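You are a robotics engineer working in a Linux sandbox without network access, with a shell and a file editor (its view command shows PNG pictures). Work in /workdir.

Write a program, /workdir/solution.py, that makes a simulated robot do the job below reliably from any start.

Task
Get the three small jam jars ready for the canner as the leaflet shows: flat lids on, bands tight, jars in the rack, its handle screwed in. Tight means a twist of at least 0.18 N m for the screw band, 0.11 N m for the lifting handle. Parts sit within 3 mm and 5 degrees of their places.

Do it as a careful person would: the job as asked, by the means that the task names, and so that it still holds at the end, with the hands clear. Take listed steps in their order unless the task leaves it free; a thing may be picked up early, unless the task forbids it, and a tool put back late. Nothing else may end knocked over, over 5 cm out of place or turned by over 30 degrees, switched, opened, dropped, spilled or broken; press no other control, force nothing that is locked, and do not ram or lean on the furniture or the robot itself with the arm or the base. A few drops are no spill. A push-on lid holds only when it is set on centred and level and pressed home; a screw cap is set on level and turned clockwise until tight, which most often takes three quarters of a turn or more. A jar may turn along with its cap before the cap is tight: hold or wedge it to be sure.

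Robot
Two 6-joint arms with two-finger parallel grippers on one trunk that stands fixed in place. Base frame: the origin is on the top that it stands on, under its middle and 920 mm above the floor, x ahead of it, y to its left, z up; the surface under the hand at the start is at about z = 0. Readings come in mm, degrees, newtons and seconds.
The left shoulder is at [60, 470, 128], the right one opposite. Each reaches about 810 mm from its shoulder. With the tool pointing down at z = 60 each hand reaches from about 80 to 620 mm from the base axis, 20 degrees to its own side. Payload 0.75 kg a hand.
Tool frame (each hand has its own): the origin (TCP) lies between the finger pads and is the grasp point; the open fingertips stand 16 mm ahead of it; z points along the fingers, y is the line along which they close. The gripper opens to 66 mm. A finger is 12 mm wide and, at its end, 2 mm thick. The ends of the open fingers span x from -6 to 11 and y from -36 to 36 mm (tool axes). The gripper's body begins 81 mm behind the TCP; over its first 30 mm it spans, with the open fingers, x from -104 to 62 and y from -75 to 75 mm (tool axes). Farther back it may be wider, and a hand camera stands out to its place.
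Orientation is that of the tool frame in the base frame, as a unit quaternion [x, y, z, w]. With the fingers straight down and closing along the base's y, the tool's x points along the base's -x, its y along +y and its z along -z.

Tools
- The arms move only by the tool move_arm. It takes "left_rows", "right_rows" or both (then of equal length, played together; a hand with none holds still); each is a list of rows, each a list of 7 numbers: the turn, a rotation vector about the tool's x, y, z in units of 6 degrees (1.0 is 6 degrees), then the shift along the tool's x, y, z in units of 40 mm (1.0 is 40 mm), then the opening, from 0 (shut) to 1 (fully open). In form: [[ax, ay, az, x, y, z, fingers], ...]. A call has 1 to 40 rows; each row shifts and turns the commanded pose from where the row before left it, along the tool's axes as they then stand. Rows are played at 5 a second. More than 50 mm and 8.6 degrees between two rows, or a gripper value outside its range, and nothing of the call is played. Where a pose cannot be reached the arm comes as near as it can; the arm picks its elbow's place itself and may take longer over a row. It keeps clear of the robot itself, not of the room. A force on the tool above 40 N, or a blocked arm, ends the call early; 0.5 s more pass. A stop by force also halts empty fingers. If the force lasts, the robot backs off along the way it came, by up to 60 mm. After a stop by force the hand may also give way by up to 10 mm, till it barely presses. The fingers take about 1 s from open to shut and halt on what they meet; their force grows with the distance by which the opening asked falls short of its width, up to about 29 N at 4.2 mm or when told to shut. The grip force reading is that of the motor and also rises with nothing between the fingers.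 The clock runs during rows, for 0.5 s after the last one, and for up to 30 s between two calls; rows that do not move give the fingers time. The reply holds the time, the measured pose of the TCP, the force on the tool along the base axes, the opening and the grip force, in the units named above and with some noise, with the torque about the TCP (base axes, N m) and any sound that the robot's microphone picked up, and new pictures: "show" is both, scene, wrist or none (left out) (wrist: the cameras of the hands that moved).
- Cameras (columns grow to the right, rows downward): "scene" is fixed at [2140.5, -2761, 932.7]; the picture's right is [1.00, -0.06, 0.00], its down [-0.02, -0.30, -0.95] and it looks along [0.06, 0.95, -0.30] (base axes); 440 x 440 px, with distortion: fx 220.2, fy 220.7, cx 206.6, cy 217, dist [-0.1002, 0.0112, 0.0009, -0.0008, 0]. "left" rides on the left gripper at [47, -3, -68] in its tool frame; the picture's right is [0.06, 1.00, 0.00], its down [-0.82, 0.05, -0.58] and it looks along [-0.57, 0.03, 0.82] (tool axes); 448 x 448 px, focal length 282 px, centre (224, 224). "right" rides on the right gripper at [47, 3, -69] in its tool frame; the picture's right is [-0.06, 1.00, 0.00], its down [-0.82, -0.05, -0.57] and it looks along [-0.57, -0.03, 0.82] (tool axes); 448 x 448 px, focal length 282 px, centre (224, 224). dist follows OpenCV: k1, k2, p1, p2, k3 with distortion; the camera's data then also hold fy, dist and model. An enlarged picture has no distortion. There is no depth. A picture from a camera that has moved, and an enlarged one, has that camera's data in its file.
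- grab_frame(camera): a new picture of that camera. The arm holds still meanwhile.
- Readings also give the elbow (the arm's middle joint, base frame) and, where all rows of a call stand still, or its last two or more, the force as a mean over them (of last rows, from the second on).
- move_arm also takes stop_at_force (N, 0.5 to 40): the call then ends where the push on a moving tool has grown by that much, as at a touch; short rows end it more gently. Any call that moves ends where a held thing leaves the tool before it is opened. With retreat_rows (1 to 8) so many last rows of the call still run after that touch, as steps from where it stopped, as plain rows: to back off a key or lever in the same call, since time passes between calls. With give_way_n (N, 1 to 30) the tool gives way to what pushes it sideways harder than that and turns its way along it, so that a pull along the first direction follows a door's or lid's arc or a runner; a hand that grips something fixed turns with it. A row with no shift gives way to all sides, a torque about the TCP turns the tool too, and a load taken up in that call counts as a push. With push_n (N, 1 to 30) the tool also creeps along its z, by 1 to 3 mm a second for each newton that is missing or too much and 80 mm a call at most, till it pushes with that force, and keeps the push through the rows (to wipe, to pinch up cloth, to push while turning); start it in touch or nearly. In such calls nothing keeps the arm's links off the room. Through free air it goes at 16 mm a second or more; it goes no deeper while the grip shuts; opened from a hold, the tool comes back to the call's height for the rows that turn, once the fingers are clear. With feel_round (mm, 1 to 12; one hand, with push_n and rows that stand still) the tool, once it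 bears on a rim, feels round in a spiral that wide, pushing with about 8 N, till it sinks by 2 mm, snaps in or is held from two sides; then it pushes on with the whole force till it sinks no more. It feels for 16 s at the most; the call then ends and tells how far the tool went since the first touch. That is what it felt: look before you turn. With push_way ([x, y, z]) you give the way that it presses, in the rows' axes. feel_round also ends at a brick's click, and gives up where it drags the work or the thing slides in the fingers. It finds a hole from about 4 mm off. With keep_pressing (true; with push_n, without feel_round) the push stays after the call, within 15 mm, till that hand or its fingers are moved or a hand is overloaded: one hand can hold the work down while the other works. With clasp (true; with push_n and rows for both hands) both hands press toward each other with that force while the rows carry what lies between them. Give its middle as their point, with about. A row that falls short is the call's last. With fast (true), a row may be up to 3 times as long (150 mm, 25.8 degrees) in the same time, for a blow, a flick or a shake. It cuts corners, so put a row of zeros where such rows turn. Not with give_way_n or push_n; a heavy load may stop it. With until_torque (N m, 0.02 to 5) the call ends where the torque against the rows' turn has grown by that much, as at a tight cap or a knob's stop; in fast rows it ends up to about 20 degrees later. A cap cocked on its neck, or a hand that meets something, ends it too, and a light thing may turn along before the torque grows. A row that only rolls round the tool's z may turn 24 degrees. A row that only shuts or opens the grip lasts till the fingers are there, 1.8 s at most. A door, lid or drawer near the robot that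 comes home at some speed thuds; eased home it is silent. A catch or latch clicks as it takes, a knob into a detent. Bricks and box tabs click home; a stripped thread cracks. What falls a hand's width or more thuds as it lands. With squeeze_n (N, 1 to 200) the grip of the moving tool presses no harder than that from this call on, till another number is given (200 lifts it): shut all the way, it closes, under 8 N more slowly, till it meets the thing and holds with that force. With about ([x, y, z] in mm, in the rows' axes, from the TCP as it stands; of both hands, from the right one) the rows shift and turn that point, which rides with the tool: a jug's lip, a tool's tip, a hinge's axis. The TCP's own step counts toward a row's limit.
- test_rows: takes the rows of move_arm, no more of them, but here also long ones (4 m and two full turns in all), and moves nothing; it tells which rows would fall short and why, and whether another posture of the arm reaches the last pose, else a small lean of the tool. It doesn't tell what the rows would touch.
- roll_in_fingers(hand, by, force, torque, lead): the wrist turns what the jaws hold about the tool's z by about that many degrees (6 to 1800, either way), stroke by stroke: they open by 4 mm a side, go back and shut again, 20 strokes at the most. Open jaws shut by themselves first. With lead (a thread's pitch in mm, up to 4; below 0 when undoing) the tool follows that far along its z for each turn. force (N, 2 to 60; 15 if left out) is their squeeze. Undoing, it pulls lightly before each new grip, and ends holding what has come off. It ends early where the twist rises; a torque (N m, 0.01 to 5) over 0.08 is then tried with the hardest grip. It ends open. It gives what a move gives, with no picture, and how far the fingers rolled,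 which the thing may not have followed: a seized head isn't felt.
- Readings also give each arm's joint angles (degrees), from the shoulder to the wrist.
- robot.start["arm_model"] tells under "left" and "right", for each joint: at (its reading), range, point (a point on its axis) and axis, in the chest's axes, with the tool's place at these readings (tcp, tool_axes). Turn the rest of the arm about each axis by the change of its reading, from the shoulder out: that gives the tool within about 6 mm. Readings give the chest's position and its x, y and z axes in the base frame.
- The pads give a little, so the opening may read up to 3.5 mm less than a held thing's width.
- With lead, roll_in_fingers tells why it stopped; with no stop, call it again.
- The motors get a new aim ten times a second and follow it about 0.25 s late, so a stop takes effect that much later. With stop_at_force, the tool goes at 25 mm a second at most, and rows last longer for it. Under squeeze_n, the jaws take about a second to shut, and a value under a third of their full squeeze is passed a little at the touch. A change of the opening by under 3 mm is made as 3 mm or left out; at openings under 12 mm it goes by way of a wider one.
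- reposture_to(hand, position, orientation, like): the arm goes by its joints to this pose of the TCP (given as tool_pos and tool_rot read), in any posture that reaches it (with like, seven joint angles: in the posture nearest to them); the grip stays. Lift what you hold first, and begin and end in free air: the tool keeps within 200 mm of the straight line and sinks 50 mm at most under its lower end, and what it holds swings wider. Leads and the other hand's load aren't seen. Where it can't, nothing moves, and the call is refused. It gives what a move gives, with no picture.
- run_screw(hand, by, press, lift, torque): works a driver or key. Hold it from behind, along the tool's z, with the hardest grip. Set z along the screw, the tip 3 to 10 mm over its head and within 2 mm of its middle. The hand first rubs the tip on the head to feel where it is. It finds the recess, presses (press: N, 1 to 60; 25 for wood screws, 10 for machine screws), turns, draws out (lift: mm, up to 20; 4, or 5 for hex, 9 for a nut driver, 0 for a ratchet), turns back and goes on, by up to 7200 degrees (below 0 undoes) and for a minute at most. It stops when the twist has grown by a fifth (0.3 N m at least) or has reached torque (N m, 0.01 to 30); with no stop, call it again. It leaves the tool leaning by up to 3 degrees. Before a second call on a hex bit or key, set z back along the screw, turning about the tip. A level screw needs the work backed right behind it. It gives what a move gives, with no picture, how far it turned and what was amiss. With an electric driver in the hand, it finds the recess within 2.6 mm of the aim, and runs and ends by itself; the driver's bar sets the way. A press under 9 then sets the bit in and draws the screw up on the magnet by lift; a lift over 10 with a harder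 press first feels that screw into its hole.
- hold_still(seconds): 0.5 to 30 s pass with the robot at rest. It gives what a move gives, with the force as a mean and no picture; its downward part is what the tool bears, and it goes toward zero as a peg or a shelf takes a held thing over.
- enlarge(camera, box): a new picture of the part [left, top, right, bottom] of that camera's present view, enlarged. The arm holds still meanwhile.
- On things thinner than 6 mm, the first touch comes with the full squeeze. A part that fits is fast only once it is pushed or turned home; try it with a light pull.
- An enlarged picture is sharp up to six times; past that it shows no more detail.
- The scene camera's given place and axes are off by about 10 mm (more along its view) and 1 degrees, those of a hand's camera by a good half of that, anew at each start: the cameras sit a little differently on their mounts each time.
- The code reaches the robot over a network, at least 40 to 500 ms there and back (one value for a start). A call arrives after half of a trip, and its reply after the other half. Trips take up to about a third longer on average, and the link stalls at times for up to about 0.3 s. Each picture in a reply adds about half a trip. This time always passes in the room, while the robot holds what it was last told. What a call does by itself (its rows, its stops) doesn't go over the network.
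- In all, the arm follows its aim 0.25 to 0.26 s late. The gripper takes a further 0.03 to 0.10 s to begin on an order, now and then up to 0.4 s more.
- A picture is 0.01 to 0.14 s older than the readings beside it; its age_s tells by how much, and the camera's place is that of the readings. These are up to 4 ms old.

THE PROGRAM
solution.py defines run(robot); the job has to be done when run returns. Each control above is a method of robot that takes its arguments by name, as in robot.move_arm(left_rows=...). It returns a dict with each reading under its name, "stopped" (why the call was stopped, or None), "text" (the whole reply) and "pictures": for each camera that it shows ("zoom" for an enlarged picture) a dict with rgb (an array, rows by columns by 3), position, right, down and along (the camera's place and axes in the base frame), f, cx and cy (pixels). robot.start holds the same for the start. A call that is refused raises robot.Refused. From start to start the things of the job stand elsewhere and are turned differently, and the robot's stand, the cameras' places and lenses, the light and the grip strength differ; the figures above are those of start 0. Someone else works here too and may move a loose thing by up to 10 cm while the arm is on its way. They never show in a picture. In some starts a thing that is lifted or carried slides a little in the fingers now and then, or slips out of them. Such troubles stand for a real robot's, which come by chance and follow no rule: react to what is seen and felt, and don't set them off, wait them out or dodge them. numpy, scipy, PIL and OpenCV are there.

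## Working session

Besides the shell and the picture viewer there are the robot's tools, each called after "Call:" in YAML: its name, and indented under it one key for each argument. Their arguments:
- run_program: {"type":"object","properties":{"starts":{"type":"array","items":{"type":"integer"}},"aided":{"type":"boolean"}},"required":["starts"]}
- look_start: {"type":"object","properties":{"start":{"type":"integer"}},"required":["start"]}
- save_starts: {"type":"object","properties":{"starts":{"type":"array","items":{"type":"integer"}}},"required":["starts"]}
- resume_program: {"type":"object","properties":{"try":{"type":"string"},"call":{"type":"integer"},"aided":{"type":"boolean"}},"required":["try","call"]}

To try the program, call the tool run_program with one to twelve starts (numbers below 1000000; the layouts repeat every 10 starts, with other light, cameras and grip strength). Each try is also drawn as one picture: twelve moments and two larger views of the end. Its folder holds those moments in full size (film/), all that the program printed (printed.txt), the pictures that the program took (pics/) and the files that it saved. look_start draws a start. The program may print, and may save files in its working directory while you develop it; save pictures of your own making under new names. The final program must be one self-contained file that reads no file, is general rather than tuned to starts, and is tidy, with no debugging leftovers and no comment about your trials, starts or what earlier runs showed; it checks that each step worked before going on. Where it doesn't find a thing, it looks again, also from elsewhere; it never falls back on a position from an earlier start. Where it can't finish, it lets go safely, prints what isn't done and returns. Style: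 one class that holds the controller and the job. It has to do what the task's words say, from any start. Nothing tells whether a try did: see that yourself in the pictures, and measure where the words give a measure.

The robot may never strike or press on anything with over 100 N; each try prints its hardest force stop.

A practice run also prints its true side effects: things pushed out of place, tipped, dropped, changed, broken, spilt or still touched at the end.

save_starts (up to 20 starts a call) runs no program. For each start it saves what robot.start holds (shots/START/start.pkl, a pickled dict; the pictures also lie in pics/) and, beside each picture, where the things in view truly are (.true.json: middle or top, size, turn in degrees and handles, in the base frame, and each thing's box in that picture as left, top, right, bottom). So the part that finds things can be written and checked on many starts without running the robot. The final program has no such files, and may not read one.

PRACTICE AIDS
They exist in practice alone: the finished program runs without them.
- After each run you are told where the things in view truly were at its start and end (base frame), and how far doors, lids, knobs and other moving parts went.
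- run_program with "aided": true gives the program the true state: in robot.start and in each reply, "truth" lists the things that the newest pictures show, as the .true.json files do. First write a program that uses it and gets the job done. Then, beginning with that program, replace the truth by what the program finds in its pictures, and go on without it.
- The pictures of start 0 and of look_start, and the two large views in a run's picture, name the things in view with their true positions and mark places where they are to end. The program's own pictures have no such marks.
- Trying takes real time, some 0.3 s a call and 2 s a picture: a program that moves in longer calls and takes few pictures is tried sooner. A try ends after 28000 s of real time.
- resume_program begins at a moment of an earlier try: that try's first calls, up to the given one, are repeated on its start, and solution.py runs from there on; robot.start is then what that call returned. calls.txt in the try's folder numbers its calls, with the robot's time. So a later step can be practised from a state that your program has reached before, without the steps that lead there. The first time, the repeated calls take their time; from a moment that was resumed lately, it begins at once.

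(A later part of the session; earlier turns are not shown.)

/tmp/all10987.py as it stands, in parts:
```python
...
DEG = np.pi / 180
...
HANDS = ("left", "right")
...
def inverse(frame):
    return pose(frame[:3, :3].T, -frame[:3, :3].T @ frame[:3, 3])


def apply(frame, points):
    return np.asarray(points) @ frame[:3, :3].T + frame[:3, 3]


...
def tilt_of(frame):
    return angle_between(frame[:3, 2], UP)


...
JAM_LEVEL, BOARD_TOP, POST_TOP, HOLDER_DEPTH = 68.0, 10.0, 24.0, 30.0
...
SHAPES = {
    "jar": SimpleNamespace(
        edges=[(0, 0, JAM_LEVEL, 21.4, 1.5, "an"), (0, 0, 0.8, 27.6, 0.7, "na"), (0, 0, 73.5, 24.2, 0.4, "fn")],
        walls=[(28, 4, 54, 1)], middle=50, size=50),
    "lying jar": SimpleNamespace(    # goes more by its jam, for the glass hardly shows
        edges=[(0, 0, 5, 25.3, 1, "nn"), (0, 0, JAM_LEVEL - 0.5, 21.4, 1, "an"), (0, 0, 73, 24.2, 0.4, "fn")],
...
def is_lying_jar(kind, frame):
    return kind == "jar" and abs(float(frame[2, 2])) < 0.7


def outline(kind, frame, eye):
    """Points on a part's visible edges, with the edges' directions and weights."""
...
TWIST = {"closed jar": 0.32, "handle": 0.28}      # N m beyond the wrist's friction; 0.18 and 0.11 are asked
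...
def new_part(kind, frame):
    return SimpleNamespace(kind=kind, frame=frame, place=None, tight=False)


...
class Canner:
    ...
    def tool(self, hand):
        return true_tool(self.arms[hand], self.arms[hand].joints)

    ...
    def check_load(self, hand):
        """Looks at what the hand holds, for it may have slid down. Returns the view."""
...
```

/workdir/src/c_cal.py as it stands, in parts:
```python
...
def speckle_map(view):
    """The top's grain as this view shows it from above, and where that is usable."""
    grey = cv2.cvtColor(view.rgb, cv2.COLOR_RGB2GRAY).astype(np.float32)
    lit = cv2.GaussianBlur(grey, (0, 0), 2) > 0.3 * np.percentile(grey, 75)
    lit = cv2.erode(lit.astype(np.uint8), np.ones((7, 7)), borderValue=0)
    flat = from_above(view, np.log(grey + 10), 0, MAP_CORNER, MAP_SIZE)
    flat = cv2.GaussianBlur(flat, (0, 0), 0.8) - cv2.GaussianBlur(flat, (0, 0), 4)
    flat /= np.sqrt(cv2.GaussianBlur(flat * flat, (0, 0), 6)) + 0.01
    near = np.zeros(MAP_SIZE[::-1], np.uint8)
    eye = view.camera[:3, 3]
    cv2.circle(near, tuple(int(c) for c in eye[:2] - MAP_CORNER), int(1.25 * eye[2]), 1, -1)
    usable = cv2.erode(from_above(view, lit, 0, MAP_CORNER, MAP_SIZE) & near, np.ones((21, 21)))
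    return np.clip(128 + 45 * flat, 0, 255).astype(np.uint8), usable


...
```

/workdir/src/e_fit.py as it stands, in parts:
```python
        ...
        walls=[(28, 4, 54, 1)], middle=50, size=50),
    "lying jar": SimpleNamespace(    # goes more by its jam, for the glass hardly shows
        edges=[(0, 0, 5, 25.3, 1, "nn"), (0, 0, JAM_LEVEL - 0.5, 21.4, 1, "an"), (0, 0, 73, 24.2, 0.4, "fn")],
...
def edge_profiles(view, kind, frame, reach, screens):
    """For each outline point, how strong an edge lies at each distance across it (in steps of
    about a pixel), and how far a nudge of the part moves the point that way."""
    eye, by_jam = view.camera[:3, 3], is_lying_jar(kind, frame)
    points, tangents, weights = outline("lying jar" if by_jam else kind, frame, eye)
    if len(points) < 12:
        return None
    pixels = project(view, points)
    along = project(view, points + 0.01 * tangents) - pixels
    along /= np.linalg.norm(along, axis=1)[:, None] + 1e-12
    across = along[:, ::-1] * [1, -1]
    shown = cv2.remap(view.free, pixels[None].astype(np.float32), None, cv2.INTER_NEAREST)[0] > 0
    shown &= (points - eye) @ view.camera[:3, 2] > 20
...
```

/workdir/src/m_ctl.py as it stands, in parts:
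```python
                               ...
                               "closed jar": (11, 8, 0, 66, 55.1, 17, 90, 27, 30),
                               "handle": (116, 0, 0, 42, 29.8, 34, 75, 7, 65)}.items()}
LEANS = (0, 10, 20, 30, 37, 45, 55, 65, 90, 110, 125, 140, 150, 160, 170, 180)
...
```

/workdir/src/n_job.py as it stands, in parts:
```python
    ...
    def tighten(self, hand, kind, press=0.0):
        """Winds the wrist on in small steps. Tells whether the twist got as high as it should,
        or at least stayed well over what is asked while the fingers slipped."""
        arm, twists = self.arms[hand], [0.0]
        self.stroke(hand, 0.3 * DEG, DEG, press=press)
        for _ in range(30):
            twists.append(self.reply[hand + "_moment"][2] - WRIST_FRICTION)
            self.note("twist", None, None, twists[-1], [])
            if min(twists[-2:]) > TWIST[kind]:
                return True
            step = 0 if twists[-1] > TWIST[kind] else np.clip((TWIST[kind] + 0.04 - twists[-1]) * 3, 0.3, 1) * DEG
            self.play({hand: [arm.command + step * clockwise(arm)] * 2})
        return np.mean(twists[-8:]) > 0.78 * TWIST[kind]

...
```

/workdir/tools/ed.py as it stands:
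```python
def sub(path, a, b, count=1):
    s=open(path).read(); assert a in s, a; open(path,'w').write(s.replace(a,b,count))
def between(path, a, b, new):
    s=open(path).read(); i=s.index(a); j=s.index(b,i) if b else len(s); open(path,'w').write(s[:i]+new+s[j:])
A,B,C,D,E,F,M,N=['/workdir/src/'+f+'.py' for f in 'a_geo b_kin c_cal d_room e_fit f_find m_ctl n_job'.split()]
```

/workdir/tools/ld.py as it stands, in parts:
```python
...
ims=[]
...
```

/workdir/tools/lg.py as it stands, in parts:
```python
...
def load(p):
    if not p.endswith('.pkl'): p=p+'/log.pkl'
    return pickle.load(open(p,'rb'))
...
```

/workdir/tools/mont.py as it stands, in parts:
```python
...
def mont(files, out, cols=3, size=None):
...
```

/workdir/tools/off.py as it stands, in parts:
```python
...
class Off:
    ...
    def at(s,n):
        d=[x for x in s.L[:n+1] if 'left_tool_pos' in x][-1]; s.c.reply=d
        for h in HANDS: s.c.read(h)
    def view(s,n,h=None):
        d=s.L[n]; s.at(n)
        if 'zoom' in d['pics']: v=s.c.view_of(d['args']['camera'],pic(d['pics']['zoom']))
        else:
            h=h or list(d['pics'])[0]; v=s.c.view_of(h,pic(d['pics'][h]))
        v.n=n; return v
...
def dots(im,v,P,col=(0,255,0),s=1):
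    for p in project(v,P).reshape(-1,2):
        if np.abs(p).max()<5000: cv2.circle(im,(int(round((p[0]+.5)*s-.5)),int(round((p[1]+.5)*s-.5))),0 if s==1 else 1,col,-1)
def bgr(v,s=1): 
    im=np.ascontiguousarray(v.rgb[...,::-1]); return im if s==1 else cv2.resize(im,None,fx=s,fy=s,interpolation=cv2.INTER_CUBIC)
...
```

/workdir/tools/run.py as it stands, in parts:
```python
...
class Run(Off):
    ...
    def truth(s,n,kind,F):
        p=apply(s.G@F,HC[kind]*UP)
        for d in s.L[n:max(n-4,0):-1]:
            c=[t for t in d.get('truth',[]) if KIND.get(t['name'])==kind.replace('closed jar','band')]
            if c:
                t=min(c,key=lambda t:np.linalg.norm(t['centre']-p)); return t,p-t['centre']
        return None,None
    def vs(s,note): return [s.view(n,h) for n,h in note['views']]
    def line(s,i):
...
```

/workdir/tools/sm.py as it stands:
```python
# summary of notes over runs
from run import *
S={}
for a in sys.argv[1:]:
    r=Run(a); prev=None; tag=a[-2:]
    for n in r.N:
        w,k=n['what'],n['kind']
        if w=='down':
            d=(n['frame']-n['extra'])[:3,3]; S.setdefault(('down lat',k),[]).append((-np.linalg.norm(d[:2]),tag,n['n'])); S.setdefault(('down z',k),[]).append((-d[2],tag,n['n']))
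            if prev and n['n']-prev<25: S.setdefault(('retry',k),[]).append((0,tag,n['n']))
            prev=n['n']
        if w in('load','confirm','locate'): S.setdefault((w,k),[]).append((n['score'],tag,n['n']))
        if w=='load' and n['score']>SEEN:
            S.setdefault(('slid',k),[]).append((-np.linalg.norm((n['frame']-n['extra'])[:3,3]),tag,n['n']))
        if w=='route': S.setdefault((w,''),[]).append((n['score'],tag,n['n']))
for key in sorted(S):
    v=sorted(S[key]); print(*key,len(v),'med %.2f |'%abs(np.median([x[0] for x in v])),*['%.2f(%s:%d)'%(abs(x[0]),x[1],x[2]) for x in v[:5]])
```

View /workdir/runs/029_start111/film.png

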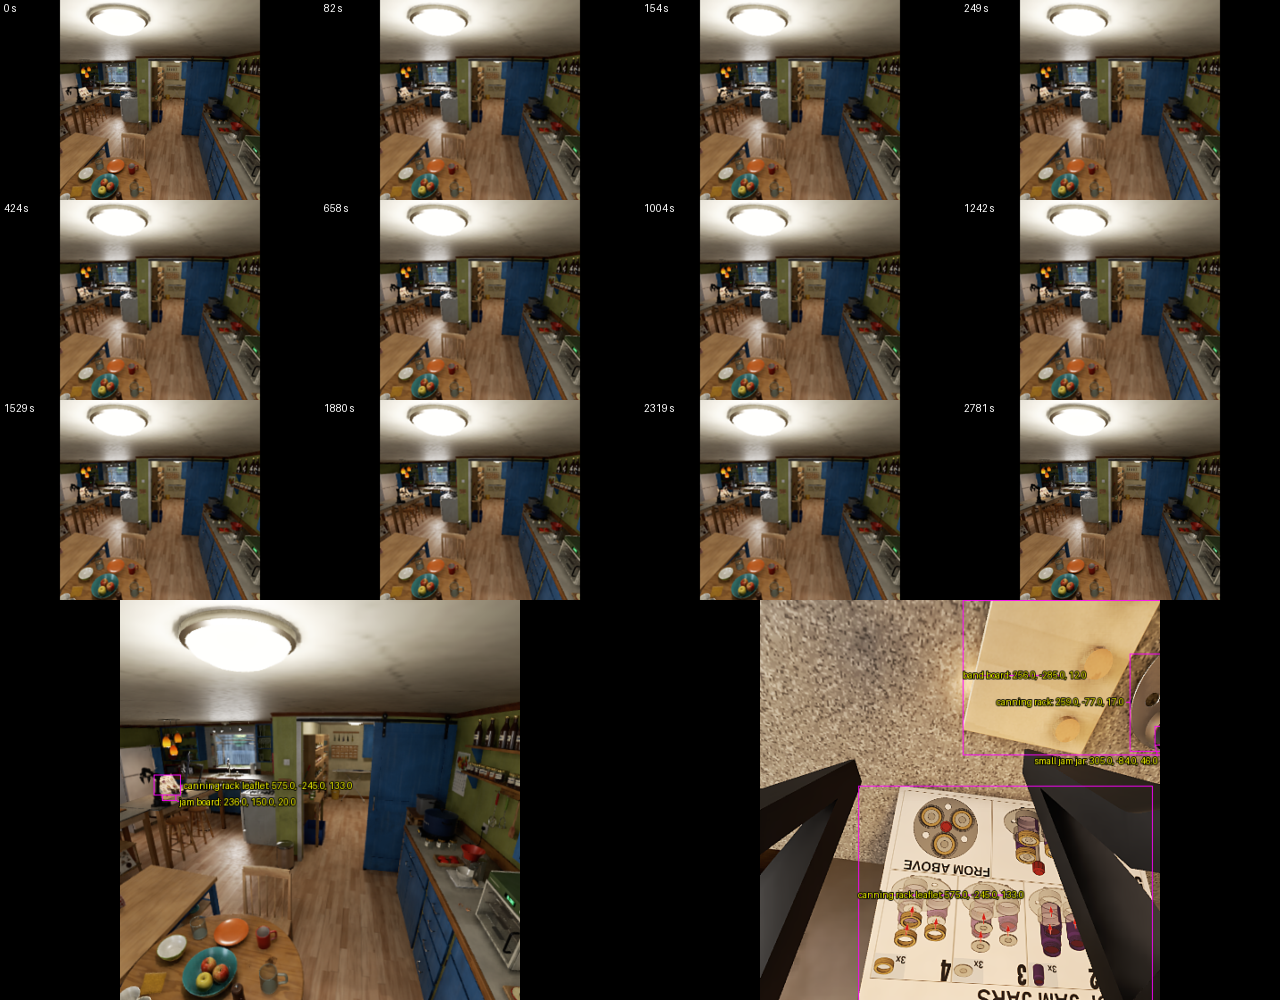

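```bash
cd /workdir/tools && cat > /tmp/q5.py <<'E'
from run import *
for name,sel in (('029_start111',(0,1)),('029_start115',(3,)),('029_start129',(3,)),('029_start110',(1,)),('029_start116',(3,))):
    r=Run(name); N=r.N; L=r.L; i=0; k=0
    while i<len(N):
        if N[i]['what']=='twist':
            j=i
            while j+1<len(N) and N[j+1]['what']=='twist': j+=1
            if k in sel:
                d1=L[N[j]['n']]; h=[h for h in HANDS if h+'_rows' in d1['args']][0]
                print(name,k,h,'call',N[i]['n'])
                print('  M',*['%.2f'%N[m]['score'] for m in range(i,j+1)])
                q0=L[N[i]['n']][h+'_joint angles'][6]
                print('  q',*['%.1f'%abs(L[N[m]['n']][h+'_joint angles'][6]-q0) for m in range(i,j+1)])
                print('  Fz',*['%.0f'%L[N[m]['n']][h+'_ft_force'][2] for m in range(i,j+1,3)], 'op',*['%.1f'%L[N[m]['n']][h+'_opening'] for m in range(i,j+1,3)])
                for m in range(j+1,min(len(N),j+9)): print('    ',r.line(m)[:150])
            k+=1; i=j
        i+=1
E
OMP_NUM_THREADS=1 PYTHONPATH=.:$PYTHONPATH python3 /tmp/q5.py; OMP_NUM_THREADS=1 python3 sm.py $(ls ../runs | grep ^029)
```

```text
029_start111 0 right call 490
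  M -0.11 0.03 0.30 0.33 0.27 0.31 0.29 0.29 0.23 0.27 0.32 0.32 0.31 0.26 0.25 0.23 0.21 0.24 0.16 0.20 0.18 0.14 0.14 0.07 0.19 0.29 0.29 0.34 0.31 0.27
  q 0.0 0.0 0.0 0.6 0.7 0.8 1.2 1.4 1.6 2.2 2.7 2.8 2.9 3.4 3.5 4.1 4.2 4.9 5.8 6.3 6.8 7.6 8.2 9.0 9.2 9.6 9.6 10.0 10.1 10.2
  Fz -2 0 -5 -13 -1 -4 -16 -13 -15 -19 op 56.0 56.0 56.0 56.0 56.0 56.0 55.7 55.7 55.4 55.4
     184[524] route 21.10
     185[529] load closed jar 0.74 [237.9 -25.8 180.4] t0.9 err[-0.2 0.3 -0.1]/t1 d[1.4 1. 0.1]
     186[529] hover rack 0.77 [254.3 -70.1 -0.2] t0.1 err[ 0.2 0.1 -0.6]/t0 d[ 0.3 0.8 -0.6]
     187[532] load closed jar 0.78 [236.5 -27.5 99.5] t0.2 err[-0.6 0.6 -0. ]/t0 d[0. 0.1 0.1]
     188[536] down closed jar 0.00 [237.4 -26.6 73.7] t0.3 d[ 0.2 -0.7 -0.7]
     189[539] route 10.79
     190[544] route 67.25
     191[547] locate band 0.68 [236.6 -26.2 73.8] t0.2 err[-0.5 0. 0.3]/t0 d[-0.7 -0.3 -3.6]
029_start111 1 right call 581
  M 0.05 0.24 0.31 0.29 0.42 0.38
  q 0.0 0.0 0.0 0.1 0.3 0.4
  Fz 0 -3 op 55.0 55.0
     204[590] route 19.01
     205[595] load closed jar 0.79 [235.5 -27.4 176.1] t2.6 err[ 0.2 0.6 -0.4]/t2 d[ 0. -0. 0.1]
     206[595] hover rack 0.75 [254.2 -70.2 -0. ] t0.1 err[ 0.1 -0. -0.4]/t0 d[ 0.2 0.6 -0.4]
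     207[598] load closed jar 0.78 [235.4 -27.3 100.1] t0.4 err[ 0.3 -0.2 -0.4]/t0 d[-0. 0. -0.]
     208[603] down closed jar 0.00 [237.4 -26.1 73.7] t0.0 d[ 0.1 -0.1 -0.7]
     209[606] route 11.43
     210[611] route 65.73
     211[614] locate band 0.70 [236.6 -26.1 74. ] t0.2 err[-0.6 0.1 0.5]/t0 d[-0.7 -0.2 -3.4]
029_start115 3 right call 780
  M -0.08 0.07 0.17 0.21 0.17 0.15 0.19 0.18 0.20 0.24 0.21 0.18 0.21 0.21 0.20 0.15 0.20 0.18 0.18 0.13 0.17 0.21 0.20 0.18 0.21 0.18 0.18 0.28 0.37 0.30
  q 0.0 0.1 0.6 0.6 1.2 1.8 2.3 2.3 2.7 3.2 3.7 3.7 4.1 4.3 5.1 5.1 5.4 5.9 6.4 7.1 7.5 7.9 8.1 8.9 9.2 9.2 9.6 9.6 10.0 10.1
  Fz 4 7 5 7 8 1 9 7 1 -0 op 30.6 30.6 30.6 30.6 30.6 30.6 30.6 30.6 30.6 30.6
     279[812] route 20.77
     280[816] route 17.81
     281[819] locate rack 0.64 [264. -72. 0.2] t0.3 err[ 0.8 0.5 -0.2]/t0 d[ 0.3 -0.5 0.3]
     282[820] route 36.85
     283[824] route 106.74
     284[827] locate handle 0.53 [263.7 -71.8 24. ] t0.1 err[ 0.5 0.6 -0.5]/t0 d[-0.7 0.2 -0.9]
     285[828] route 31.45
     286[832] route 17.99
029_start129 3 right call 832
  M -0.20 0.01 0.20 0.17 0.19 0.17 0.22 0.18 0.17 0.19 0.21 0.20 0.19 0.20 0.17 0.18 0.18 0.19 0.22 0.24 0.29 0.23 0.27 0.23 0.23 0.27 0.34 0.31
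  q 0.0 0.1 0.5 0.5 0.9 1.4 1.7 2.2 2.5 3.0 3.3 3.7 4.1 4.4 4.8 5.5 5.8 6.1 6.3 6.4 6.9 6.9 6.9 7.4 8.1 8.1 8.4 8.4
  Fz 12 -0 2 2 8 7 6 2 12 2 op 30.7 30.7 30.7 30.6 30.6 30.6 30.6 30.6 30.6 30.6
     286[862] route 12.41
     287[866] route 16.30
     288[869] locate rack 0.66 [283.7 -33.7 0.1] t0.2 err[-0.3 0.1 -0.3]/t0 d[-0.2 -3.9 0.5]
     289[870] route 27.16
     290[874] route 108.01
     291[877] locate handle 0.61 [283.9 -33.6 23.9] t0.1 err[-0.3 0.1 -0.6]/t0 d[ 0.2 3. -1.5]
     292[878] route 31.62
     293[882] route 21.35
029_start110 1 left call 514
  M 0.05 0.16 0.18 0.27 0.23 0.27 0.25 0.34 0.30 0.34 0.25 0.30 0.27 0.27 0.36 0.31 0.25 0.31 0.28 0.31 0.34 0.27 0.34 0.33
  q 0.0 0.0 0.5 0.8 0.9 1.5 1.6 2.0 2.1 2.2 2.3 2.7 3.1 3.3 3.7 3.8 3.9 4.2 4.3 4.5 4.8 4.9 5.2 5.3
  Fz -11 -4 0 -10 -13 -6 -9 -10 op 55.9 55.9 55.9 55.9 55.9 55.9 55.9 55.9
     191[541] route 20.21
     192[547] load closed jar 0.72 [107.1 -21.4 173.3] t0.7 err[-0. -0.4 -0.2]/t0 d[ 0.1 0.3 -0.4]
     193[547] hover rack 0.73 [153.9 -20.8 -0.2] t0.1 err[-0.2 -1. -0.6]/t0 d[ 0.4 -0.8 0.4]
     194[550] load closed jar 0.71 [103.7 -22.3 97.8] t0.5 err[-0.4 -0.3 0.3]/t1 d[-0.1 0. -0. ]
     195[553] down closed jar 0.00 [104.9 -23.4 74.3] t0.1 d[-0.6 -0.8 0.8]
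     196[556] route 3.00
     197[560] route 1.44
     198[563] locate band 0.65 [104.8 -23.7 74. ] t0.1 err[-0.3 -0.7 0.5]/t0 d[-0.7 -1. -2.4]
029_start116 3 right call 917
  M -0.15 0.01 0.14 0.20 0.17 0.21 0.15 0.14 0.19 0.18 0.18 0.17 0.20 0.23 0.18 0.17 0.19 0.20 0.18 0.31 0.29
  q 0.0 0.0 0.5 0.9 1.3 1.8 2.3 2.7 3.1 3.6 4.0 4.5 4.9 5.3 5.8 5.8 6.2 6.7 7.1 7.2 7.2
  Fz 5 5 4 4 4 4 4 op 30.7 30.7 30.7 30.7 30.7 30.7 30.7
     315[940] route 21.54
     316[944] route 23.22
     317[947] locate rack 0.62 [154.8 -50.4 0.3] t0.3 err[ 0.3 0.1 -0.1]/t0 d[-0.1 -0.6 -0.5]
     318[948] route 30.14
     319[952] route 34.99
     320[955] locate handle 0.59 [154.9 -50.1 24.6] t0.2 err[0.6 0.2 0. ]/t0 d[0.6 0.9 0.6]
     321[956] route 50.07
     322[960] route 26.12
confirm band 36 med 0.70 | 0.59(17:457) 0.61(11:411) 0.62(13:441) 0.62(10:443) 0.63(19:532)
confirm closed jar 112 med 0.72 | 0.61(17:488) 0.62(19:700) 0.63(16:745) 0.64(16:731) 0.65(19:583)
confirm handle 74 med 0.64 | 0.47(29:817) 0.52(19:838) 0.52(27:717) 0.56(29:772) 0.56(19:851)
confirm jar 41 med 0.65 | 0.25(12:133) 0.52(16:46) 0.53(10:33) 0.56(14:154) 0.56(16:83)
confirm lid 36 med 0.71 | 0.63(16:276) 0.63(17:270) 0.63(27:252) 0.63(19:350) 0.65(19:306)
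down lat band 37 med 0.76 | 1.99(27:310) 1.92(18:487) 1.86(27:317) 1.60(15:323) 1.41(10:598)
down lat closed jar 37 med 0.76 | 1.82(18:575) 1.46(12:636) 1.38(15:396) 1.18(27:406) 1.14(18:708)
down lat handle 14 med 0.86 | 3.33(18:764) 3.21(29:729) 1.20(27:703) 1.19(16:839) 1.15(10:736)
down lat jar 40 med 0.77 | 10.34(16:97) 2.47(16:103) 1.57(13:52) 1.54(13:151) 1.36(19:185)
down lat lid 37 med 0.62 | 1.40(13:248) 1.31(10:189) 1.22(19:364) 1.12(16:337) 1.09(16:294)
down z band 37 med 0.05 | 2.86(27:310) 0.65(17:598) 0.44(27:577) 0.38(17:329) 0.32(18:619)
down z closed jar 37 med 0.16 | 0.80(10:553) 0.79(18:430) 0.75(15:396) 0.66(13:535) 0.61(12:505)
down z handle 14 med 0.17 | 4.87(29:729) 4.18(18:764) 0.80(12:805) 0.25(17:742) 0.10(13:730)
down z jar 40 med 0.06 | 14.38(16:97) 5.91(16:103) 4.42(16:107) 0.53(13:52) 0.52(15:141)
down z lid 37 med 4.41 | 7.69(16:289) 6.59(16:337) 6.25(13:291) 6.15(13:198) 5.70(17:286)
load band 73 med 0.71 | 0.61(19:542) 0.63(19:545) 0.63(19:682) 0.64(17:465) 0.64(19:403)
load closed jar 111 med 0.73 | 0.64(16:785) 0.65(17:650) 0.66(17:518) 0.66(17:685) 0.66(17:541)
load handle 26 med 0.69 | 0.57(15:697) 0.58(15:692) 0.61(18:750) 0.63(14:730) 0.63(16:830)
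load jar 77 med 0.66 | 0.48(16:57) 0.56(16:100) 0.59(13:41) 0.59(18:105) 0.60(15:41)
load lid 73 med 0.70 | 0.56(16:376) 0.57(15:271) 0.57(15:268) 0.57(18:252) 0.58(13:195)
locate band 150 med 0.65 | 0.40(12:207) 0.47(12:952) 0.49(12:21) 0.49(14:579) 0.51(12:690)
locate handle 52 med 0.61 | 0.23(11:735) 0.24(12:169) 0.25(19:119) 0.26(11:123) 0.51(13:855)
locate jar 124 med 0.64 | 0.21(11:139) 0.21(19:137) 0.22(11:131) 0.22(19:127) 0.23(12:177)
locate lid 109 med 0.67 | 0.45(16:355) 0.46(14:195) 0.49(12:385) 0.50(12:307) 0.51(18:336)
locate rack 83 med 0.71 | 0.60(18:90) 0.61(16:183) 0.61(18:138) 0.61(16:816) 0.62(16:947)
retry band 1 med 0.00 | 0.00(27:317)
retry handle 2 med 0.00 | 0.00(18:773) 0.00(29:740)
retry jar 2 med 0.00 | 0.00(16:103) 0.00(16:107)
retry lid 1 med 0.00 | 0.00(16:294)
route  1524 med 21.07 | 0.04(15:561) 0.04(12:204) 0.05(27:258) 0.07(10:720) 0.09(11:1007)
slid band 73 med 0.35 | 2.48(11:645) 1.60(13:449) 1.50(29:451) 1.48(19:403) 1.46(17:465)
slid closed jar 111 med 0.20 | 1.94(13:386) 1.70(11:529) 1.60(17:518) 1.51(11:959) 1.51(10:651)
slid handle 26 med 0.88 | 3.82(18:769) 2.52(13:716) 2.27(17:735) 1.86(10:725) 1.59(27:694)
slid jar 77 med 0.33 | 10.78(16:100) 8.12(16:92) 4.59(18:41) 4.09(19:224) 2.88(16:57)
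slid lid 73 med 0.44 | 5.58(19:315) 1.61(13:287) 1.20(13:192) 1.19(11:328) 1.17(11:377)
```

```bash
cd /workdir/tools && cat > /tmp/q6.py <<'E'
from run import *
for name,lo,hi in (('029_start116',30,120),('029_start118',745,790),('029_start129',712,750),('029_start112',160,225),('029_start112',15,25),('029_start112',945,969),('029_start116',340,365),('029_start114',188,200)):
    r=Run(name); print(name)
    for i,n in enumerate(r.N):
        if lo<=n['n']<=hi and n['what']!='route': print('  ',r.line(i)[:150])
E
OMP_NUM_THREADS=1 PYTHONPATH=.:$PYTHONPATH python3 /tmp/q6.py
```

```text
029_start116
   8[31] locate band 0.67 [-10.7 196.7 5.7] t11.5 err[-0. 0.2 0. ]/t11 d[2.7 1.5 4.3]
   12[41] locate jar 0.51 [ 209.7 -377.2 27. ] t88.9 err[ 1.2 -0.1 -0.2]/t90 d[ 0.2 -0.6 0.3]
   14[46] confirm jar 0.52 [ 208.5 -377.3 27.4] t88.9 err[-0. -0.1 0.1]/t90 d[-1.2 -0.1 0.4]
   16[57] load jar 0.48 [ 239.2 -490. 53.9] t89.9 err[ 0.3 3. -0. ]/t92 d[-0.4 2.8 -0.7]
   17[60] down jar 0.00 [ 240.5 -492.9 27.1] t89.9 d[ 0.5 0.1 -0.9]
   20[70] locate jar 0.53 [ 244.3 -495.6 27.2] t89.7 err[ 1. 0.4 -0.6]/t90 d[ 3.9 -2.7 0. ]
   23[79] locate rack 0.64 [151.4 -44. -0.2] t0.1 err[-0.1 0.5 -0.6]/t0 d[-0. 1.1 0.8]
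   25[83] confirm jar 0.56 [ 243.6 -496.2 26.6] t89.7 err[ 0.3 -0.2 -1.1]/t90 d[-0.7 -0.6 -0.5]
   27[92] load jar 0.69 [170.3 4.4 50.2] t0.1 err[-5.4 7.1 -1.8]/t0 d[-5.4 6.1 -0.7]
   28[92] hover rack 0.63 [151.3 -44. 0.1] t0.1 err[-0.2 0.5 -0.3]/t0 d[-0.1 0. 0.2]
   29[95] load jar 0.72 [174.3 -2.9 34.1] t0.2 err[-5.5 7.8 -0.9]/t0 d[ 0. -0.1 -0. ]
   30[97] down jar 0.00 [169.8 5.8 22.2] t2.2 d[-6. 8.4 14.4]
   31[100] load jar 0.56 [183. -10.3 40.7] t13.3 err[-4.4 5.9 1.6]/t19 d[ 6.5 -7.7 3.7]
   32[103] down jar 0.00 [175.1 -0.3 13.8] t0.9 d[-0.6 2.4 5.9]
   33[106] load jar 0.61 [175.6 -3.2 36.5] t0.7 err[-3.4 5.7 2.5]/t7 d[ 0.3 -0.6 0.3]
   34[107] down jar 0.00 [176.4 -2.1 12.3] t0.6 d[0.7 0.6 4.4]
   37[117] locate jar 0.63 [181.8 -8.7 8.5] t0.1 err[ 0. -0.1 0.5]/t0 d[ 5.3 -6.6 -3.8]
029_start118
   254[750] load handle 0.61 [235.6 -75.1 102. ] t0.2 err[-0.2 0.3 -0.5]/t0 d[-0.1 -1.3 0.2]
   255[750] hover rack 0.14 [239.5 -75.2 3.4] t0.4 err[ 1.7 -0. 3. ]/t0 d[ 1.7 -0.2 3.6]
   256[750] hover closed jar 0.58 [ 215.1 -117. 73.9] t0.2 err[-0.1 0.3 0.4]/t0 d[-0.8 0.1 0. ]
   257[755] load handle 0.70 [237.5 -74.1 102.5] t0.4 err[-0.8 0.9 -0. ]/t0 d[-0. 0.2 0. ]
   258[764] down handle 0.00 [238.7 -78.1 32.5] t1.1 d[ 0.8 -3.2 4.2]
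   259[769] load handle 0.65 [236. -72.2 102. ] t2.0 err[ 0.1 0.8 -0.5]/t2 d[-1.7 3.4 0.2]
   260[773] down handle 0.00 [237.9 -74.6 27.4] t0.1 d[ 0.1 0.3 -0.9]
   263[783] locate handle 0.59 [237.2 -74.4 27.6] t0.2 err[-0.4 0.7 -0.9]/t0 d[-0.6 0.5 1.8]
   266[790] confirm handle 0.64 [237.9 -74.6 28.9] t0.2 err[0.3 0.5 0.4]/t0 d[ 0.7 -0.2 1.3]
029_start129
   237[715] load handle 0.75 [285.5 -31. 101.9] t0.2 err[-0.6 -0.1 0.4]/t0 d[-0. -0.8 -0.2]
   238[715] hover rack 0.74 [283.8 -30.1 -0.3] t0.2 err[-0.2 -0.3 -0.7]/t0 d[-0.1 -0.3 0.1]
   239[720] load handle 0.77 [285.6 -29.7 103.4] t0.1 err[-0.7 1. -0.1]/t0 d[-0.2 0.3 0. ]
   240[729] down handle 0.00 [285.3 -32.7 33. ] t0.9 d[ 1.3 -2.9 4.9]
   241[734] load handle 0.75 [285.1 -30.7 101.9] t0.3 err[-0.2 0.4 -0.6]/t0 d[ 0.5 -0.7 -0. ]
   242[740] down handle 0.00 [284.1 -28.7 28. ] t0.3 d[ 0.1 1. -0.1]
   245[750] locate handle 0.71 [284.1 -30.1 27.5] t0.1 err[ 0. -0.3 -1. ]/t0 d[-0. -1.4 -0.5]
029_start112
   52[161] locate rack 0.73 [146.5 -28.1 -0.1] t0.2 err[-0.2 0. -0.5]/t0 d[0.1 0.9 0. ]
   55[169] locate handle 0.24 [146. -31. 28.8] t0.5 err[ 18.6 140.6 18.3]/t0 d[-0.5 -2.9 2.8]
   58[177] locate jar 0.23 [171.5 -80.1 9.2] t11.1 err[ 2.9 -87.1 0.5]/t0 d[ 0.4 -10.8 1.4]
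   62[187] locate jar 0.62 [170.9 13.6 7.6] t0.2 err[-0.3 0.4 -0.4]/t0 d[ 1. -0.2 -0.3]
   66[197] locate jar 0.59 [ 99.4 -29.2 8. ] t0.2 err[-0.2 0.6 0. ]/t0 d[ 0.9 -0.4 -0. ]
   70[207] locate band 0.40 [ 26.6 333.1 -0.4] t0.3 err[ 0.5 -1. -0.9]/t0 d[ -5.2 4.6 -16.1]
   74[217] locate jar 0.58 [ 256.6 -445.6 -0.3] t0.2 err[ 0.3 -0.1 -0.3]/t0 d[ 0.8 -0.5 -6.3]
   77[225] locate rack 0.77 [146.7 -28.3 0.3] t0.1 err[ 0. -0.2 -0.1]/t0 d[ 0.2 -0.2 0.4]
029_start112
   4[21] locate band 0.49 [-11.2 233.4 8.2] t17.1 err[-0.1 0.2 -0.6]/t17 d[2.3 0.7 4.1]
029_start112
   324[952] locate band 0.47 [169.9 14.3 73.3] t0.3 err[-0.1 0.1 -0.2]/t0 d[-0.2 0.8 -3.5]
   328[962] locate band 0.62 [ 98. -28.1 74. ] t0.0 err[ 0.3 -0.3 0.5]/t0 d[-0.4 0.4 -2.8]
029_start116
   120[347] locate lid 0.54 [106.7 -46.9 81.4] t0.3 err[ 0.2 0.3 -0.4]/t0 d[-0.2 -0.1 -1.2]
   123[355] locate lid 0.45 [ 47.3 118. 24. ] t0.1 err[-0.1 -0.1 0.2]/t0 d[ 0. -0.2 -0.1]
   126[363] locate jar 0.69 [181.9 -9.4 7.5] t0.3 err[ 0.5 0.3 -0.5]/t0 d[-0.1 0.3 -1.4]
029_start114
   66[195] locate lid 0.46 [ 319. -235.8 24.9] t1.5 err[-0.2 -0.1 1.1]/t0 d[-0.3 -0.2 0.4]
```

```bash
cd /workdir/tools && cat ld.py && cat > /tmp/q7.py <<'E'
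from run import *
r=Run('029_start116'); ims=[]
for i in (27,29,31,33):
    n=r.N[i]; v=r.vs(n)[0]; im=bgr(v,2)
    dots(im,v,outline('jar',n['frame'],v.camera[:3,3])[0],s=2); dots(im,v,outline('jar',n['extra'],v.camera[:3,3])[0],(0,0,255),s=2); ims.append(im)
    print((inverse(v.tool)@n['extra']).round(2)[:3])
mont(ims[:2],'../v/a.png',2,896)
E
OMP_NUM_THREADS=1 PYTHONPATH=.:$PYTHONPATH python3 /tmp/q7.py
```

```text
from run import *
ims=[]
for a in sys.argv[2:]:
    r=Run(a); c=r.c; o=[]
    for i,n in enumerate(r.N):
        if n['what']=='load' and n['kind']==sys.argv[1]:
            vs=r.vs(n); h=vs[0].hand; arm=c.arms[h]; arm.load=new_part(n['kind'],n['extra']); arm.held=inverse(vs[0].tool)@n['extra']
            it=iter(vs); c.look=lambda *x: next(it); c.grips=lambda *x:True; res=[]; c.note=lambda *x: res.append(x); c.check_load(h)
            F,s=res[0][2:4]; o.append('%.2f>%.2f(%.1f)'%(n['score'],s,np.linalg.norm((F-n['frame'])[:2,3])))
            if len(ims)<8 and (s<.5 or a[-2:]=='79'): ims.append(cv2.resize(show_fit(vs[-1],n['kind'],F,txt=str(n['n'])),(380,380)))
    print(a[-2:],*o)
ims+=[ims[0]*0]*8; cv2.imwrite('/workdir/v/a.png',np.vstack([np.hstack(ims[:4]),np.hstack(ims[4:8])]))
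[[-0.67  0.25 -0.7  33.11]
 [ 0.34  0.94  0.   -0.17]
 [ 0.66 -0.24 -0.71 34.69]]
[[-0.67  0.24 -0.7  27.83]
 [ 0.34  0.94 -0.   -0.  ]
 [ 0.66 -0.24 -0.71 40.85]]
[[-0.67  0.24 -0.7  27.9 ]
 [ 0.34  0.94 -0.    0.06]
 [ 0.66 -0.24 -0.71 40.79]]
[[-0.5   0.18 -0.85 32.55]
 [ 0.34  0.94 -0.    0.03]
 [ 0.79 -0.29 -0.53 31.06]]
```

View /workdir/v/a.png

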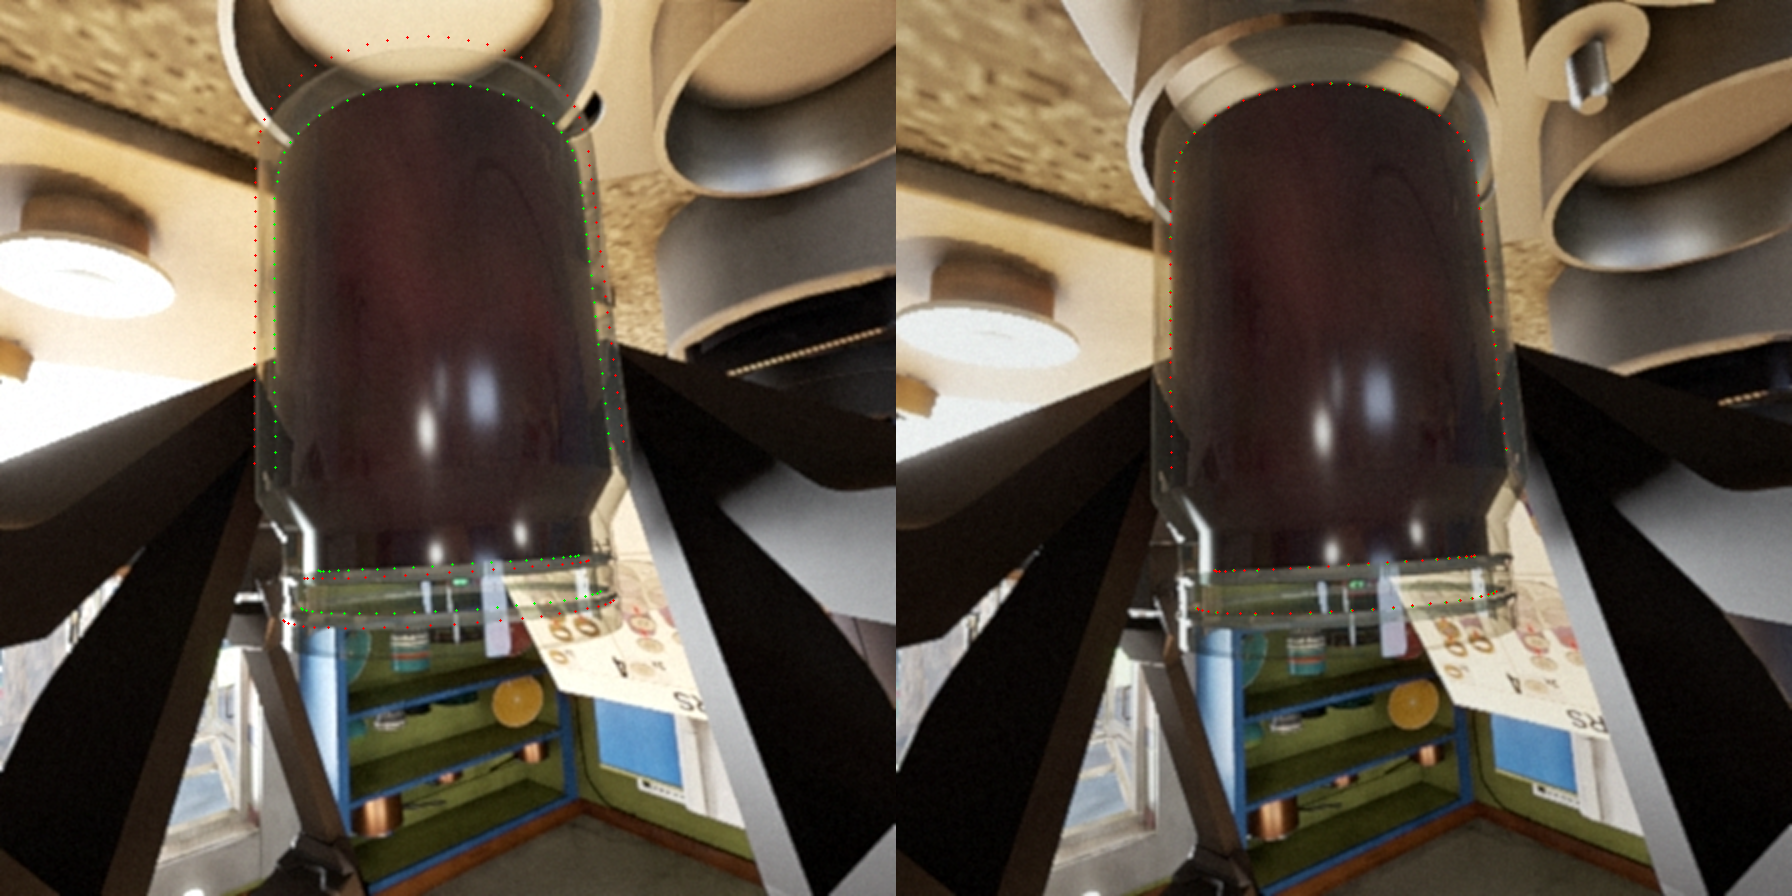

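```bash
cd /workdir/tools && cat > /tmp/q8.py <<'E'
from run import *
import run as RR, off
from multiprocessing import Pool
G=off.__dict__
base=SHAPES['jar']; ly=SHAPES['lying jar']; isl=G['is_lying_jar']; JT=G['JAM_TONES']
both=SimpleNamespace(edges=base.edges+[(0,0,5,25.3,1,"nn")],walls=base.walls+[(25.3,7,56,0.6),(21.4,62.5,68,2)],middle=50,size=50)
def job(a):
    r=Run(a); c=r.c; out=[]
    for i,n in enumerate(r.N):
        if n['what']=='load' and n['kind']=='jar':
            vs=r.vs(n); h=vs[0].hand; arm=c.arms[h]; t,e=r.truth(n['n'],'jar',n['frame'])
            if t is None: continue
            eye=apply(inverse(n['extra']),vs[0].camera[:3,3]); row=[]
            for var in 'abc':
                SHAPES['jar']=both if var=='c' else base
                G['is_lying_jar']=(lambda k,f:k=='jar') if var=='b' else isl
                arm.load=new_part('jar',n['extra']); arm.held=inverse(vs[0].tool)@n['extra']
                it=iter(vs); c.look=lambda *x: next(it); c.grips=lambda *x:True; res=[]; c.note=lambda *x: res.append(x); c.check_load(h)
                F,s=res[0][2:4]; row+=[s,np.linalg.norm(r.truth(n['n'],'jar',F)[1]),tilt_of(F)/DEG-t['tilt']]
            out.append((a[-3:],i,tilt_of(n['extra'])/DEG,np.hypot(*eye[:2]),eye[2],np.linalg.norm(r.truth(n['n'],'jar',n['extra'])[1]),*row))
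    return out
if __name__=='__main__':
    names=[os.path.basename(p) for p in sorted(glob.glob('/workdir/runs/02[89]*'))]
    R=[x for o in Pool(2).imap(job,names) for x in o]; pickle.dump(R,open('/tmp/q8.pkl','wb'))
    A=np.array([x[2:] for x in R])
    for lo,hi in ((0,60),(60,90),(90,110),(110,125),(125,200)):
        m=(A[:,2]>=lo)&(A[:,2]<hi)&(A[:,0]<45)
        if m.any(): print(lo,hi,m.sum(),*['| s%.2f min%.2f e%.1f max%.1f'%(np.median(A[m,k]),A[m,k].min(),np.median(A[m,k+1]),A[m,k+1].max()) for k in (4,7,10)])
    for x in R:
        if max(x[7],x[10],x[13])>3: print(x[0],x[1],'tilt%.0f eye r%.0f z%.0f prior%.1f'%x[2:6],*['| %.2f e%.1f t%.0f'%x[k:k+3] for k in (6,9,12)])
E
time OMP_NUM_THREADS=1 PYTHONPATH=.:$PYTHONPATH python3 /tmp/q8.py
```

```text
0 60 3 | s0.61 min0.58 e1.4 max7.1 | s0.66 min0.65 e0.4 max0.7 | s0.52 min0.48 e0.7 max7.1
60 90 11 | s0.61 min0.52 e1.6 max9.6 | s0.63 min0.50 e0.8 max2.0 | s0.57 min0.44 e1.1 max9.4
90 110 60 | s0.64 min0.53 e0.6 max1.8 | s0.59 min0.48 e0.7 max2.0 | s0.60 min0.50 e0.6 max1.8
110 125 71 | s0.67 min0.59 e0.7 max1.3 | s0.60 min0.53 e0.8 max1.6 | s0.62 min0.55 e0.7 max5.6
125 200 10 | s0.74 min0.67 e0.8 max1.4 | s0.61 min0.58 e0.9 max1.7 | s0.67 min0.63 e0.8 max1.4
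106 12 tilt90 eye r37 z-60 prior2.4 | 0.43 e4.4 t-1 | 0.43 e4.4 t-1 | 0.43 e4.4 t-1
t97 79 tilt0 eye r30 z118 prior0.8 | 0.65 e1.1 t-0 | 0.59 e1.1 t2 | 0.66 e5.6 t-0
116 16 tilt90 eye r53 z-50 prior0.8 | 0.48 e3.0 t-2 | 0.48 e3.0 t-2 | 0.48 e3.0 t-2
116 27 tilt0 eye r89 z66 prior1.5 | 0.69 e9.1 t0 | 0.63 e0.4 t0 | 0.57 e0.1 t1
116 29 tilt0 eye r97 z67 prior9.6 | 0.72 e9.6 t0 | 0.53 e2.0 t3 | 0.52 e9.4 t0
116 31 tilt0 eye r97 z66 prior8.9 | 0.56 e7.5 t-6 | 0.65 e1.1 t-1 | 0.44 e7.5 t-6
116 33 tilt0 eye r99 z41 prior7.2 | 0.61 e7.1 t-6 | 0.68 e0.7 t-1 | 0.48 e7.1 t-7
real	1m0.639s
user	1m47.461s
sys	0m1.789s
```

```bash
cd /workdir/tools && cat > /tmp/e2.py <<'E'
from ed import *
sub(E,'''    "lying jar": SimpleNamespace(    # goes more by its jam, for the glass hardly shows''','''    "jar side": SimpleNamespace(    # from its side a jar goes more by its jam, for the glass hardly shows''')
sub(E,'''    eye, by_jam = view.camera[:3, 3], is_lying_jar(kind, frame)
    points, tangents, weights = outline("lying jar" if by_jam else kind, frame, eye)''','''    eye = view.camera[:3, 3]
    by_jam = is_lying_jar(kind, frame) or kind == "jar" and bool(apply(inverse(frame), eye)[2] < JAM_LEVEL + 27)
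    points, tangents, weights = outline("jar side" if by_jam else kind, frame, eye)''')
E
PYTHONPATH=.:$PYTHONPATH python3 /tmp/e2.py; cat > /tmp/q9.py <<'E'
from run import *
for name,i in (('029_start118',257),('029_start129',239),('029_start129',241),('029_start110',None),('029_start113',None)):
    r=Run(name)
    if i is None: i=[k for k,n in enumerate(r.N) if n['what']=='load' and n['kind']=='handle'][-1]
    n=r.N[i]; v=r.vs(n)[0]; held=inverse(v.tool)@n['frame']; h=v.hand; d=r.N[i+1]; print(name,h,(r.c.arms[h].joints/DEG).round(),'lean',round(tilt_of(v.tool)/DEG))
    for k in range(n['n'],d['n']+1):
        r.at(k); F=r.c.tool(h)@held; L=r.L[k]
        print('  ',k,len(L['args'].get(h+'_rows',[])),(F[:3,3]-d['extra'][:3,3]).round(1),'t%.1f'%(tilt_of(F)/DEG),np.round(L.get(h+'_ft_force',0)))
E
OMP_NUM_THREADS=1 PYTHONPATH=.:$PYTHONPATH python3 /tmp/q9.py
```

```text
029_start118 left [71. 31. 49.  3. 79.  2.] lean 160
   755 0 [-0.2  1.  73.7] t0.4 0
   756 10 [-1.1  0.3  4.2] t0.3 [ 1. -5.  8.]
   757 2 [-0.5 -1.4  9.4] t0.2 [-1.  2. -5.]
   758 2 [-1.1 -1.2  7.3] t0.2 [  3. -12.   1.]
   759 2 [0.3 1.5 8.3] t0.8 [-1.  1. -1.]
   760 2 [ 0.3 -0.8  8.7] t0.7 [ 1. -1. -0.]
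   761 2 [-0.5  1.5  8.3] t0.8 [-1.  1. -2.]
   762 2 [-0.1 -0.4  8.9] t0.7 [ 2. -6.  2.]
   763 2 [-0.7  0.5  5.9] t0.4 [  4. -13.   2.]
   764 5 [ 0.8 -3.2  4.2] t1.1 [ 4. -9.  9.]
029_start129 left [66. 36. 37. -1. 98.  3.] lean 170
   720 0 [ 1.8  0.4 75.2] t0.2 0
   721 10 [-0.5  0.5  5.6] t0.4 [  6. -12.   3.]
   722 2 [ 0.7 -0.7  4.3] t0.1 [-1. -0. -2.]
   723 2 [-1.6  2.8  3.8] t0.5 [  6. -12.   2.]
   724 2 [-0.8  0.   5.1] t0.3 [-4.  9. -3.]
   725 2 [-0.2  0.1  4.9] t0.2 [ 5. -9.  1.]
   726 2 [-1.1  0.6  5. ] t0.2 [ 3. -8.  0.]
   727 2 [-0.1  1.1  6.7] t0.2 [-1.  0. -5.]
   728 2 [ 0.  -0.5  8. ] t0.1 [ 0. -2.  0.]
   729 6 [ 1.3 -2.9  4.9] t0.9 [  4. -11.  10.]
029_start129 left [66. 36. 38. -1. 98.  2.] lean 170
   734 0 [ 1.2 -0.9 73.8] t0.4 0
   735 10 [ 1.4 -1.6  8.3] t0.4 [  6. -13.   2.]
   736 2 [-0.4  1.2  7. ] t0.2 [ 1. -0. -0.]
   737 2 [0.3 1.1 7.2] t0.1 [ 0.  0. -0.]
   738 2 [ 0.7 -0.5  7.2] t0.2 [ 3. -6.  2.]
   739 2 [ 0.3 -0.2  6.9] t0.1 [ 4. -9.  2.]
   740 6 [ 0.1  1.  -0.1] t0.3 [-0.  2.  7.]
029_start110 right [76. 21. 62.  6. 98. -8.] lean 180
   730 0 [ 0.7  1.2 78.5] t0.3 0
   731 10 [-1.  -0.9  3.8] t0.3 [1. 2. 2.]
   732 2 [1.  1.5 7.6] t0.2 [-0. -1. -5.]
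   733 2 [ 0.3 -0.6  7.6] t0.2 [-2. -5. -3.]
   734 2 [0.4 1.7 7.8] t0.3 [ 0.  2. -0.]
   735 2 [-0.  -0.1  8.1] t0.1 [ 0. -2. -2.]
   736 6 [ 0.2 -1.1 -0.2] t0.2 [ 0. -1. 12.]
029_start113 left [71. 35. 42. -3. 84. -1.] lean 161
   721 0 [ 0.8  0.8 73.7] t0.2 0
   722 10 [-0.2  0.3  5.2] t0.3 [  4. -13.   1.]
   723 2 [1.3 1.1 4.5] t0.3 [  4. -12.   1.]
   724 2 [0.5 1.2 6.4] t0.3 [ 1. -2. -3.]
   725 2 [-0.6 -0.7  6.8] t0.3 [-1.  2. -2.]
   726 2 [0.2 1.4 7. ] t0.3 [ 0.  1. -0.]
   727 2 [0.2 1.2 7.2] t0.3 [-1.  3. -2.]
   728 2 [-0.4 -0.7  7.6] t0.2 [-0.  2. -1.]
   729 2 [1.7 0.3 7.6] t0.3 [-0.  1. -1.]
   730 6 [-0.3  0.6 -0.1] t0.2 [ 2. -4.  4.]
```

```bash
cd /workdir/tools && cat > /tmp/e3.py <<'E'
from ed import *
sub(M,'"handle": (116, 0, 0, 42, 29.8, 34, 75, 7, 65)','"handle": (116, 0, 0, 42, 29.8, 34, 75, 9, 65)')
sub(N,'''            if min(twists[-2:]) > TWIST[kind]:''','''            if max(min(twists[-2:]), np.mean(twists[-4:]) + 0.03) > TWIST[kind]:''')
E
PYTHONPATH=.:$PYTHONPATH python3 /tmp/e3.py; cat > /tmp/q10.py <<'E'
from run import *
for p in sorted(glob.glob('/workdir/runs/02[89]*')):
    L=load(p); o={h:[] for h in HANDS}; prev=None
    for d in L:
        if 'left_tool_pos' not in d: continue
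        for h in HANDS:
            if prev and h+'_rows' in d['args'] and d[h+'_opening']>60:
                dq=d[h+'_joint angles'][6]-prev[h+'_joint angles'][6]
                R=Rotation.from_quat(d[h+'_tool_rot']).as_matrix()
                if abs(dq)>20: o[h].append(np.sign(dq)*np.dot(d[h+'_moment'],R[:,2]))
        prev=d
    print(p[-3:],*['%s n%d %.3f sd %.3f'%(h,len(v),np.mean(v),np.std(v)) for h,v in o.items()])
E
OMP_NUM_THREADS=1 PYTHONPATH=.:$PYTHONPATH python3 /tmp/q10.py
```

```text
106 left n98 0.014 sd 0.025 right n127 -0.019 sd 0.023
109 left n137 0.014 sd 0.025 right n170 -0.020 sd 0.025
t90 left n110 0.015 sd 0.025 right n115 -0.016 sd 0.023
t91 left n52 0.012 sd 0.025 right n113 -0.015 sd 0.025
t92 left n102 0.009 sd 0.024 right n99 -0.015 sd 0.022
t93 left n71 0.013 sd 0.026 right n158 -0.013 sd 0.022
t94 left n51 0.014 sd 0.024 right n146 -0.011 sd 0.024
t95 left n81 0.021 sd 0.022 right n195 -0.012 sd 0.022
t96 left n89 0.017 sd 0.025 right n147 -0.015 sd 0.021
t97 left n153 0.014 sd 0.026 right n196 -0.010 sd 0.023
t98 left n63 0.016 sd 0.023 right n198 -0.017 sd 0.021
t99 left n104 0.016 sd 0.025 right n139 -0.016 sd 0.022
110 left n64 0.015 sd 0.023 right n57 -0.014 sd 0.024
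111 left n53 0.021 sd 0.026 right n121 -0.017 sd 0.023
112 left n77 0.015 sd 0.024 right n76 -0.019 sd 0.023
113 left n37 0.014 sd 0.023 right n79 -0.009 sd 0.026
114 left n34 0.012 sd 0.024 right n86 -0.013 sd 0.025
115 left n27 0.018 sd 0.023 right n90 -0.011 sd 0.024
116 left n51 0.014 sd 0.029 right n82 -0.014 sd 0.024
117 left n64 0.014 sd 0.024 right n53 -0.013 sd 0.024
118 left n32 0.017 sd 0.023 right n83 -0.016 sd 0.025
119 left n61 0.017 sd 0.023 right n88 -0.017 sd 0.027
127 left n62 0.016 sd 0.025 right n55 -0.014 sd 0.017
129 left n47 0.014 sd 0.022 right n74 -0.019 sd 0.022
```

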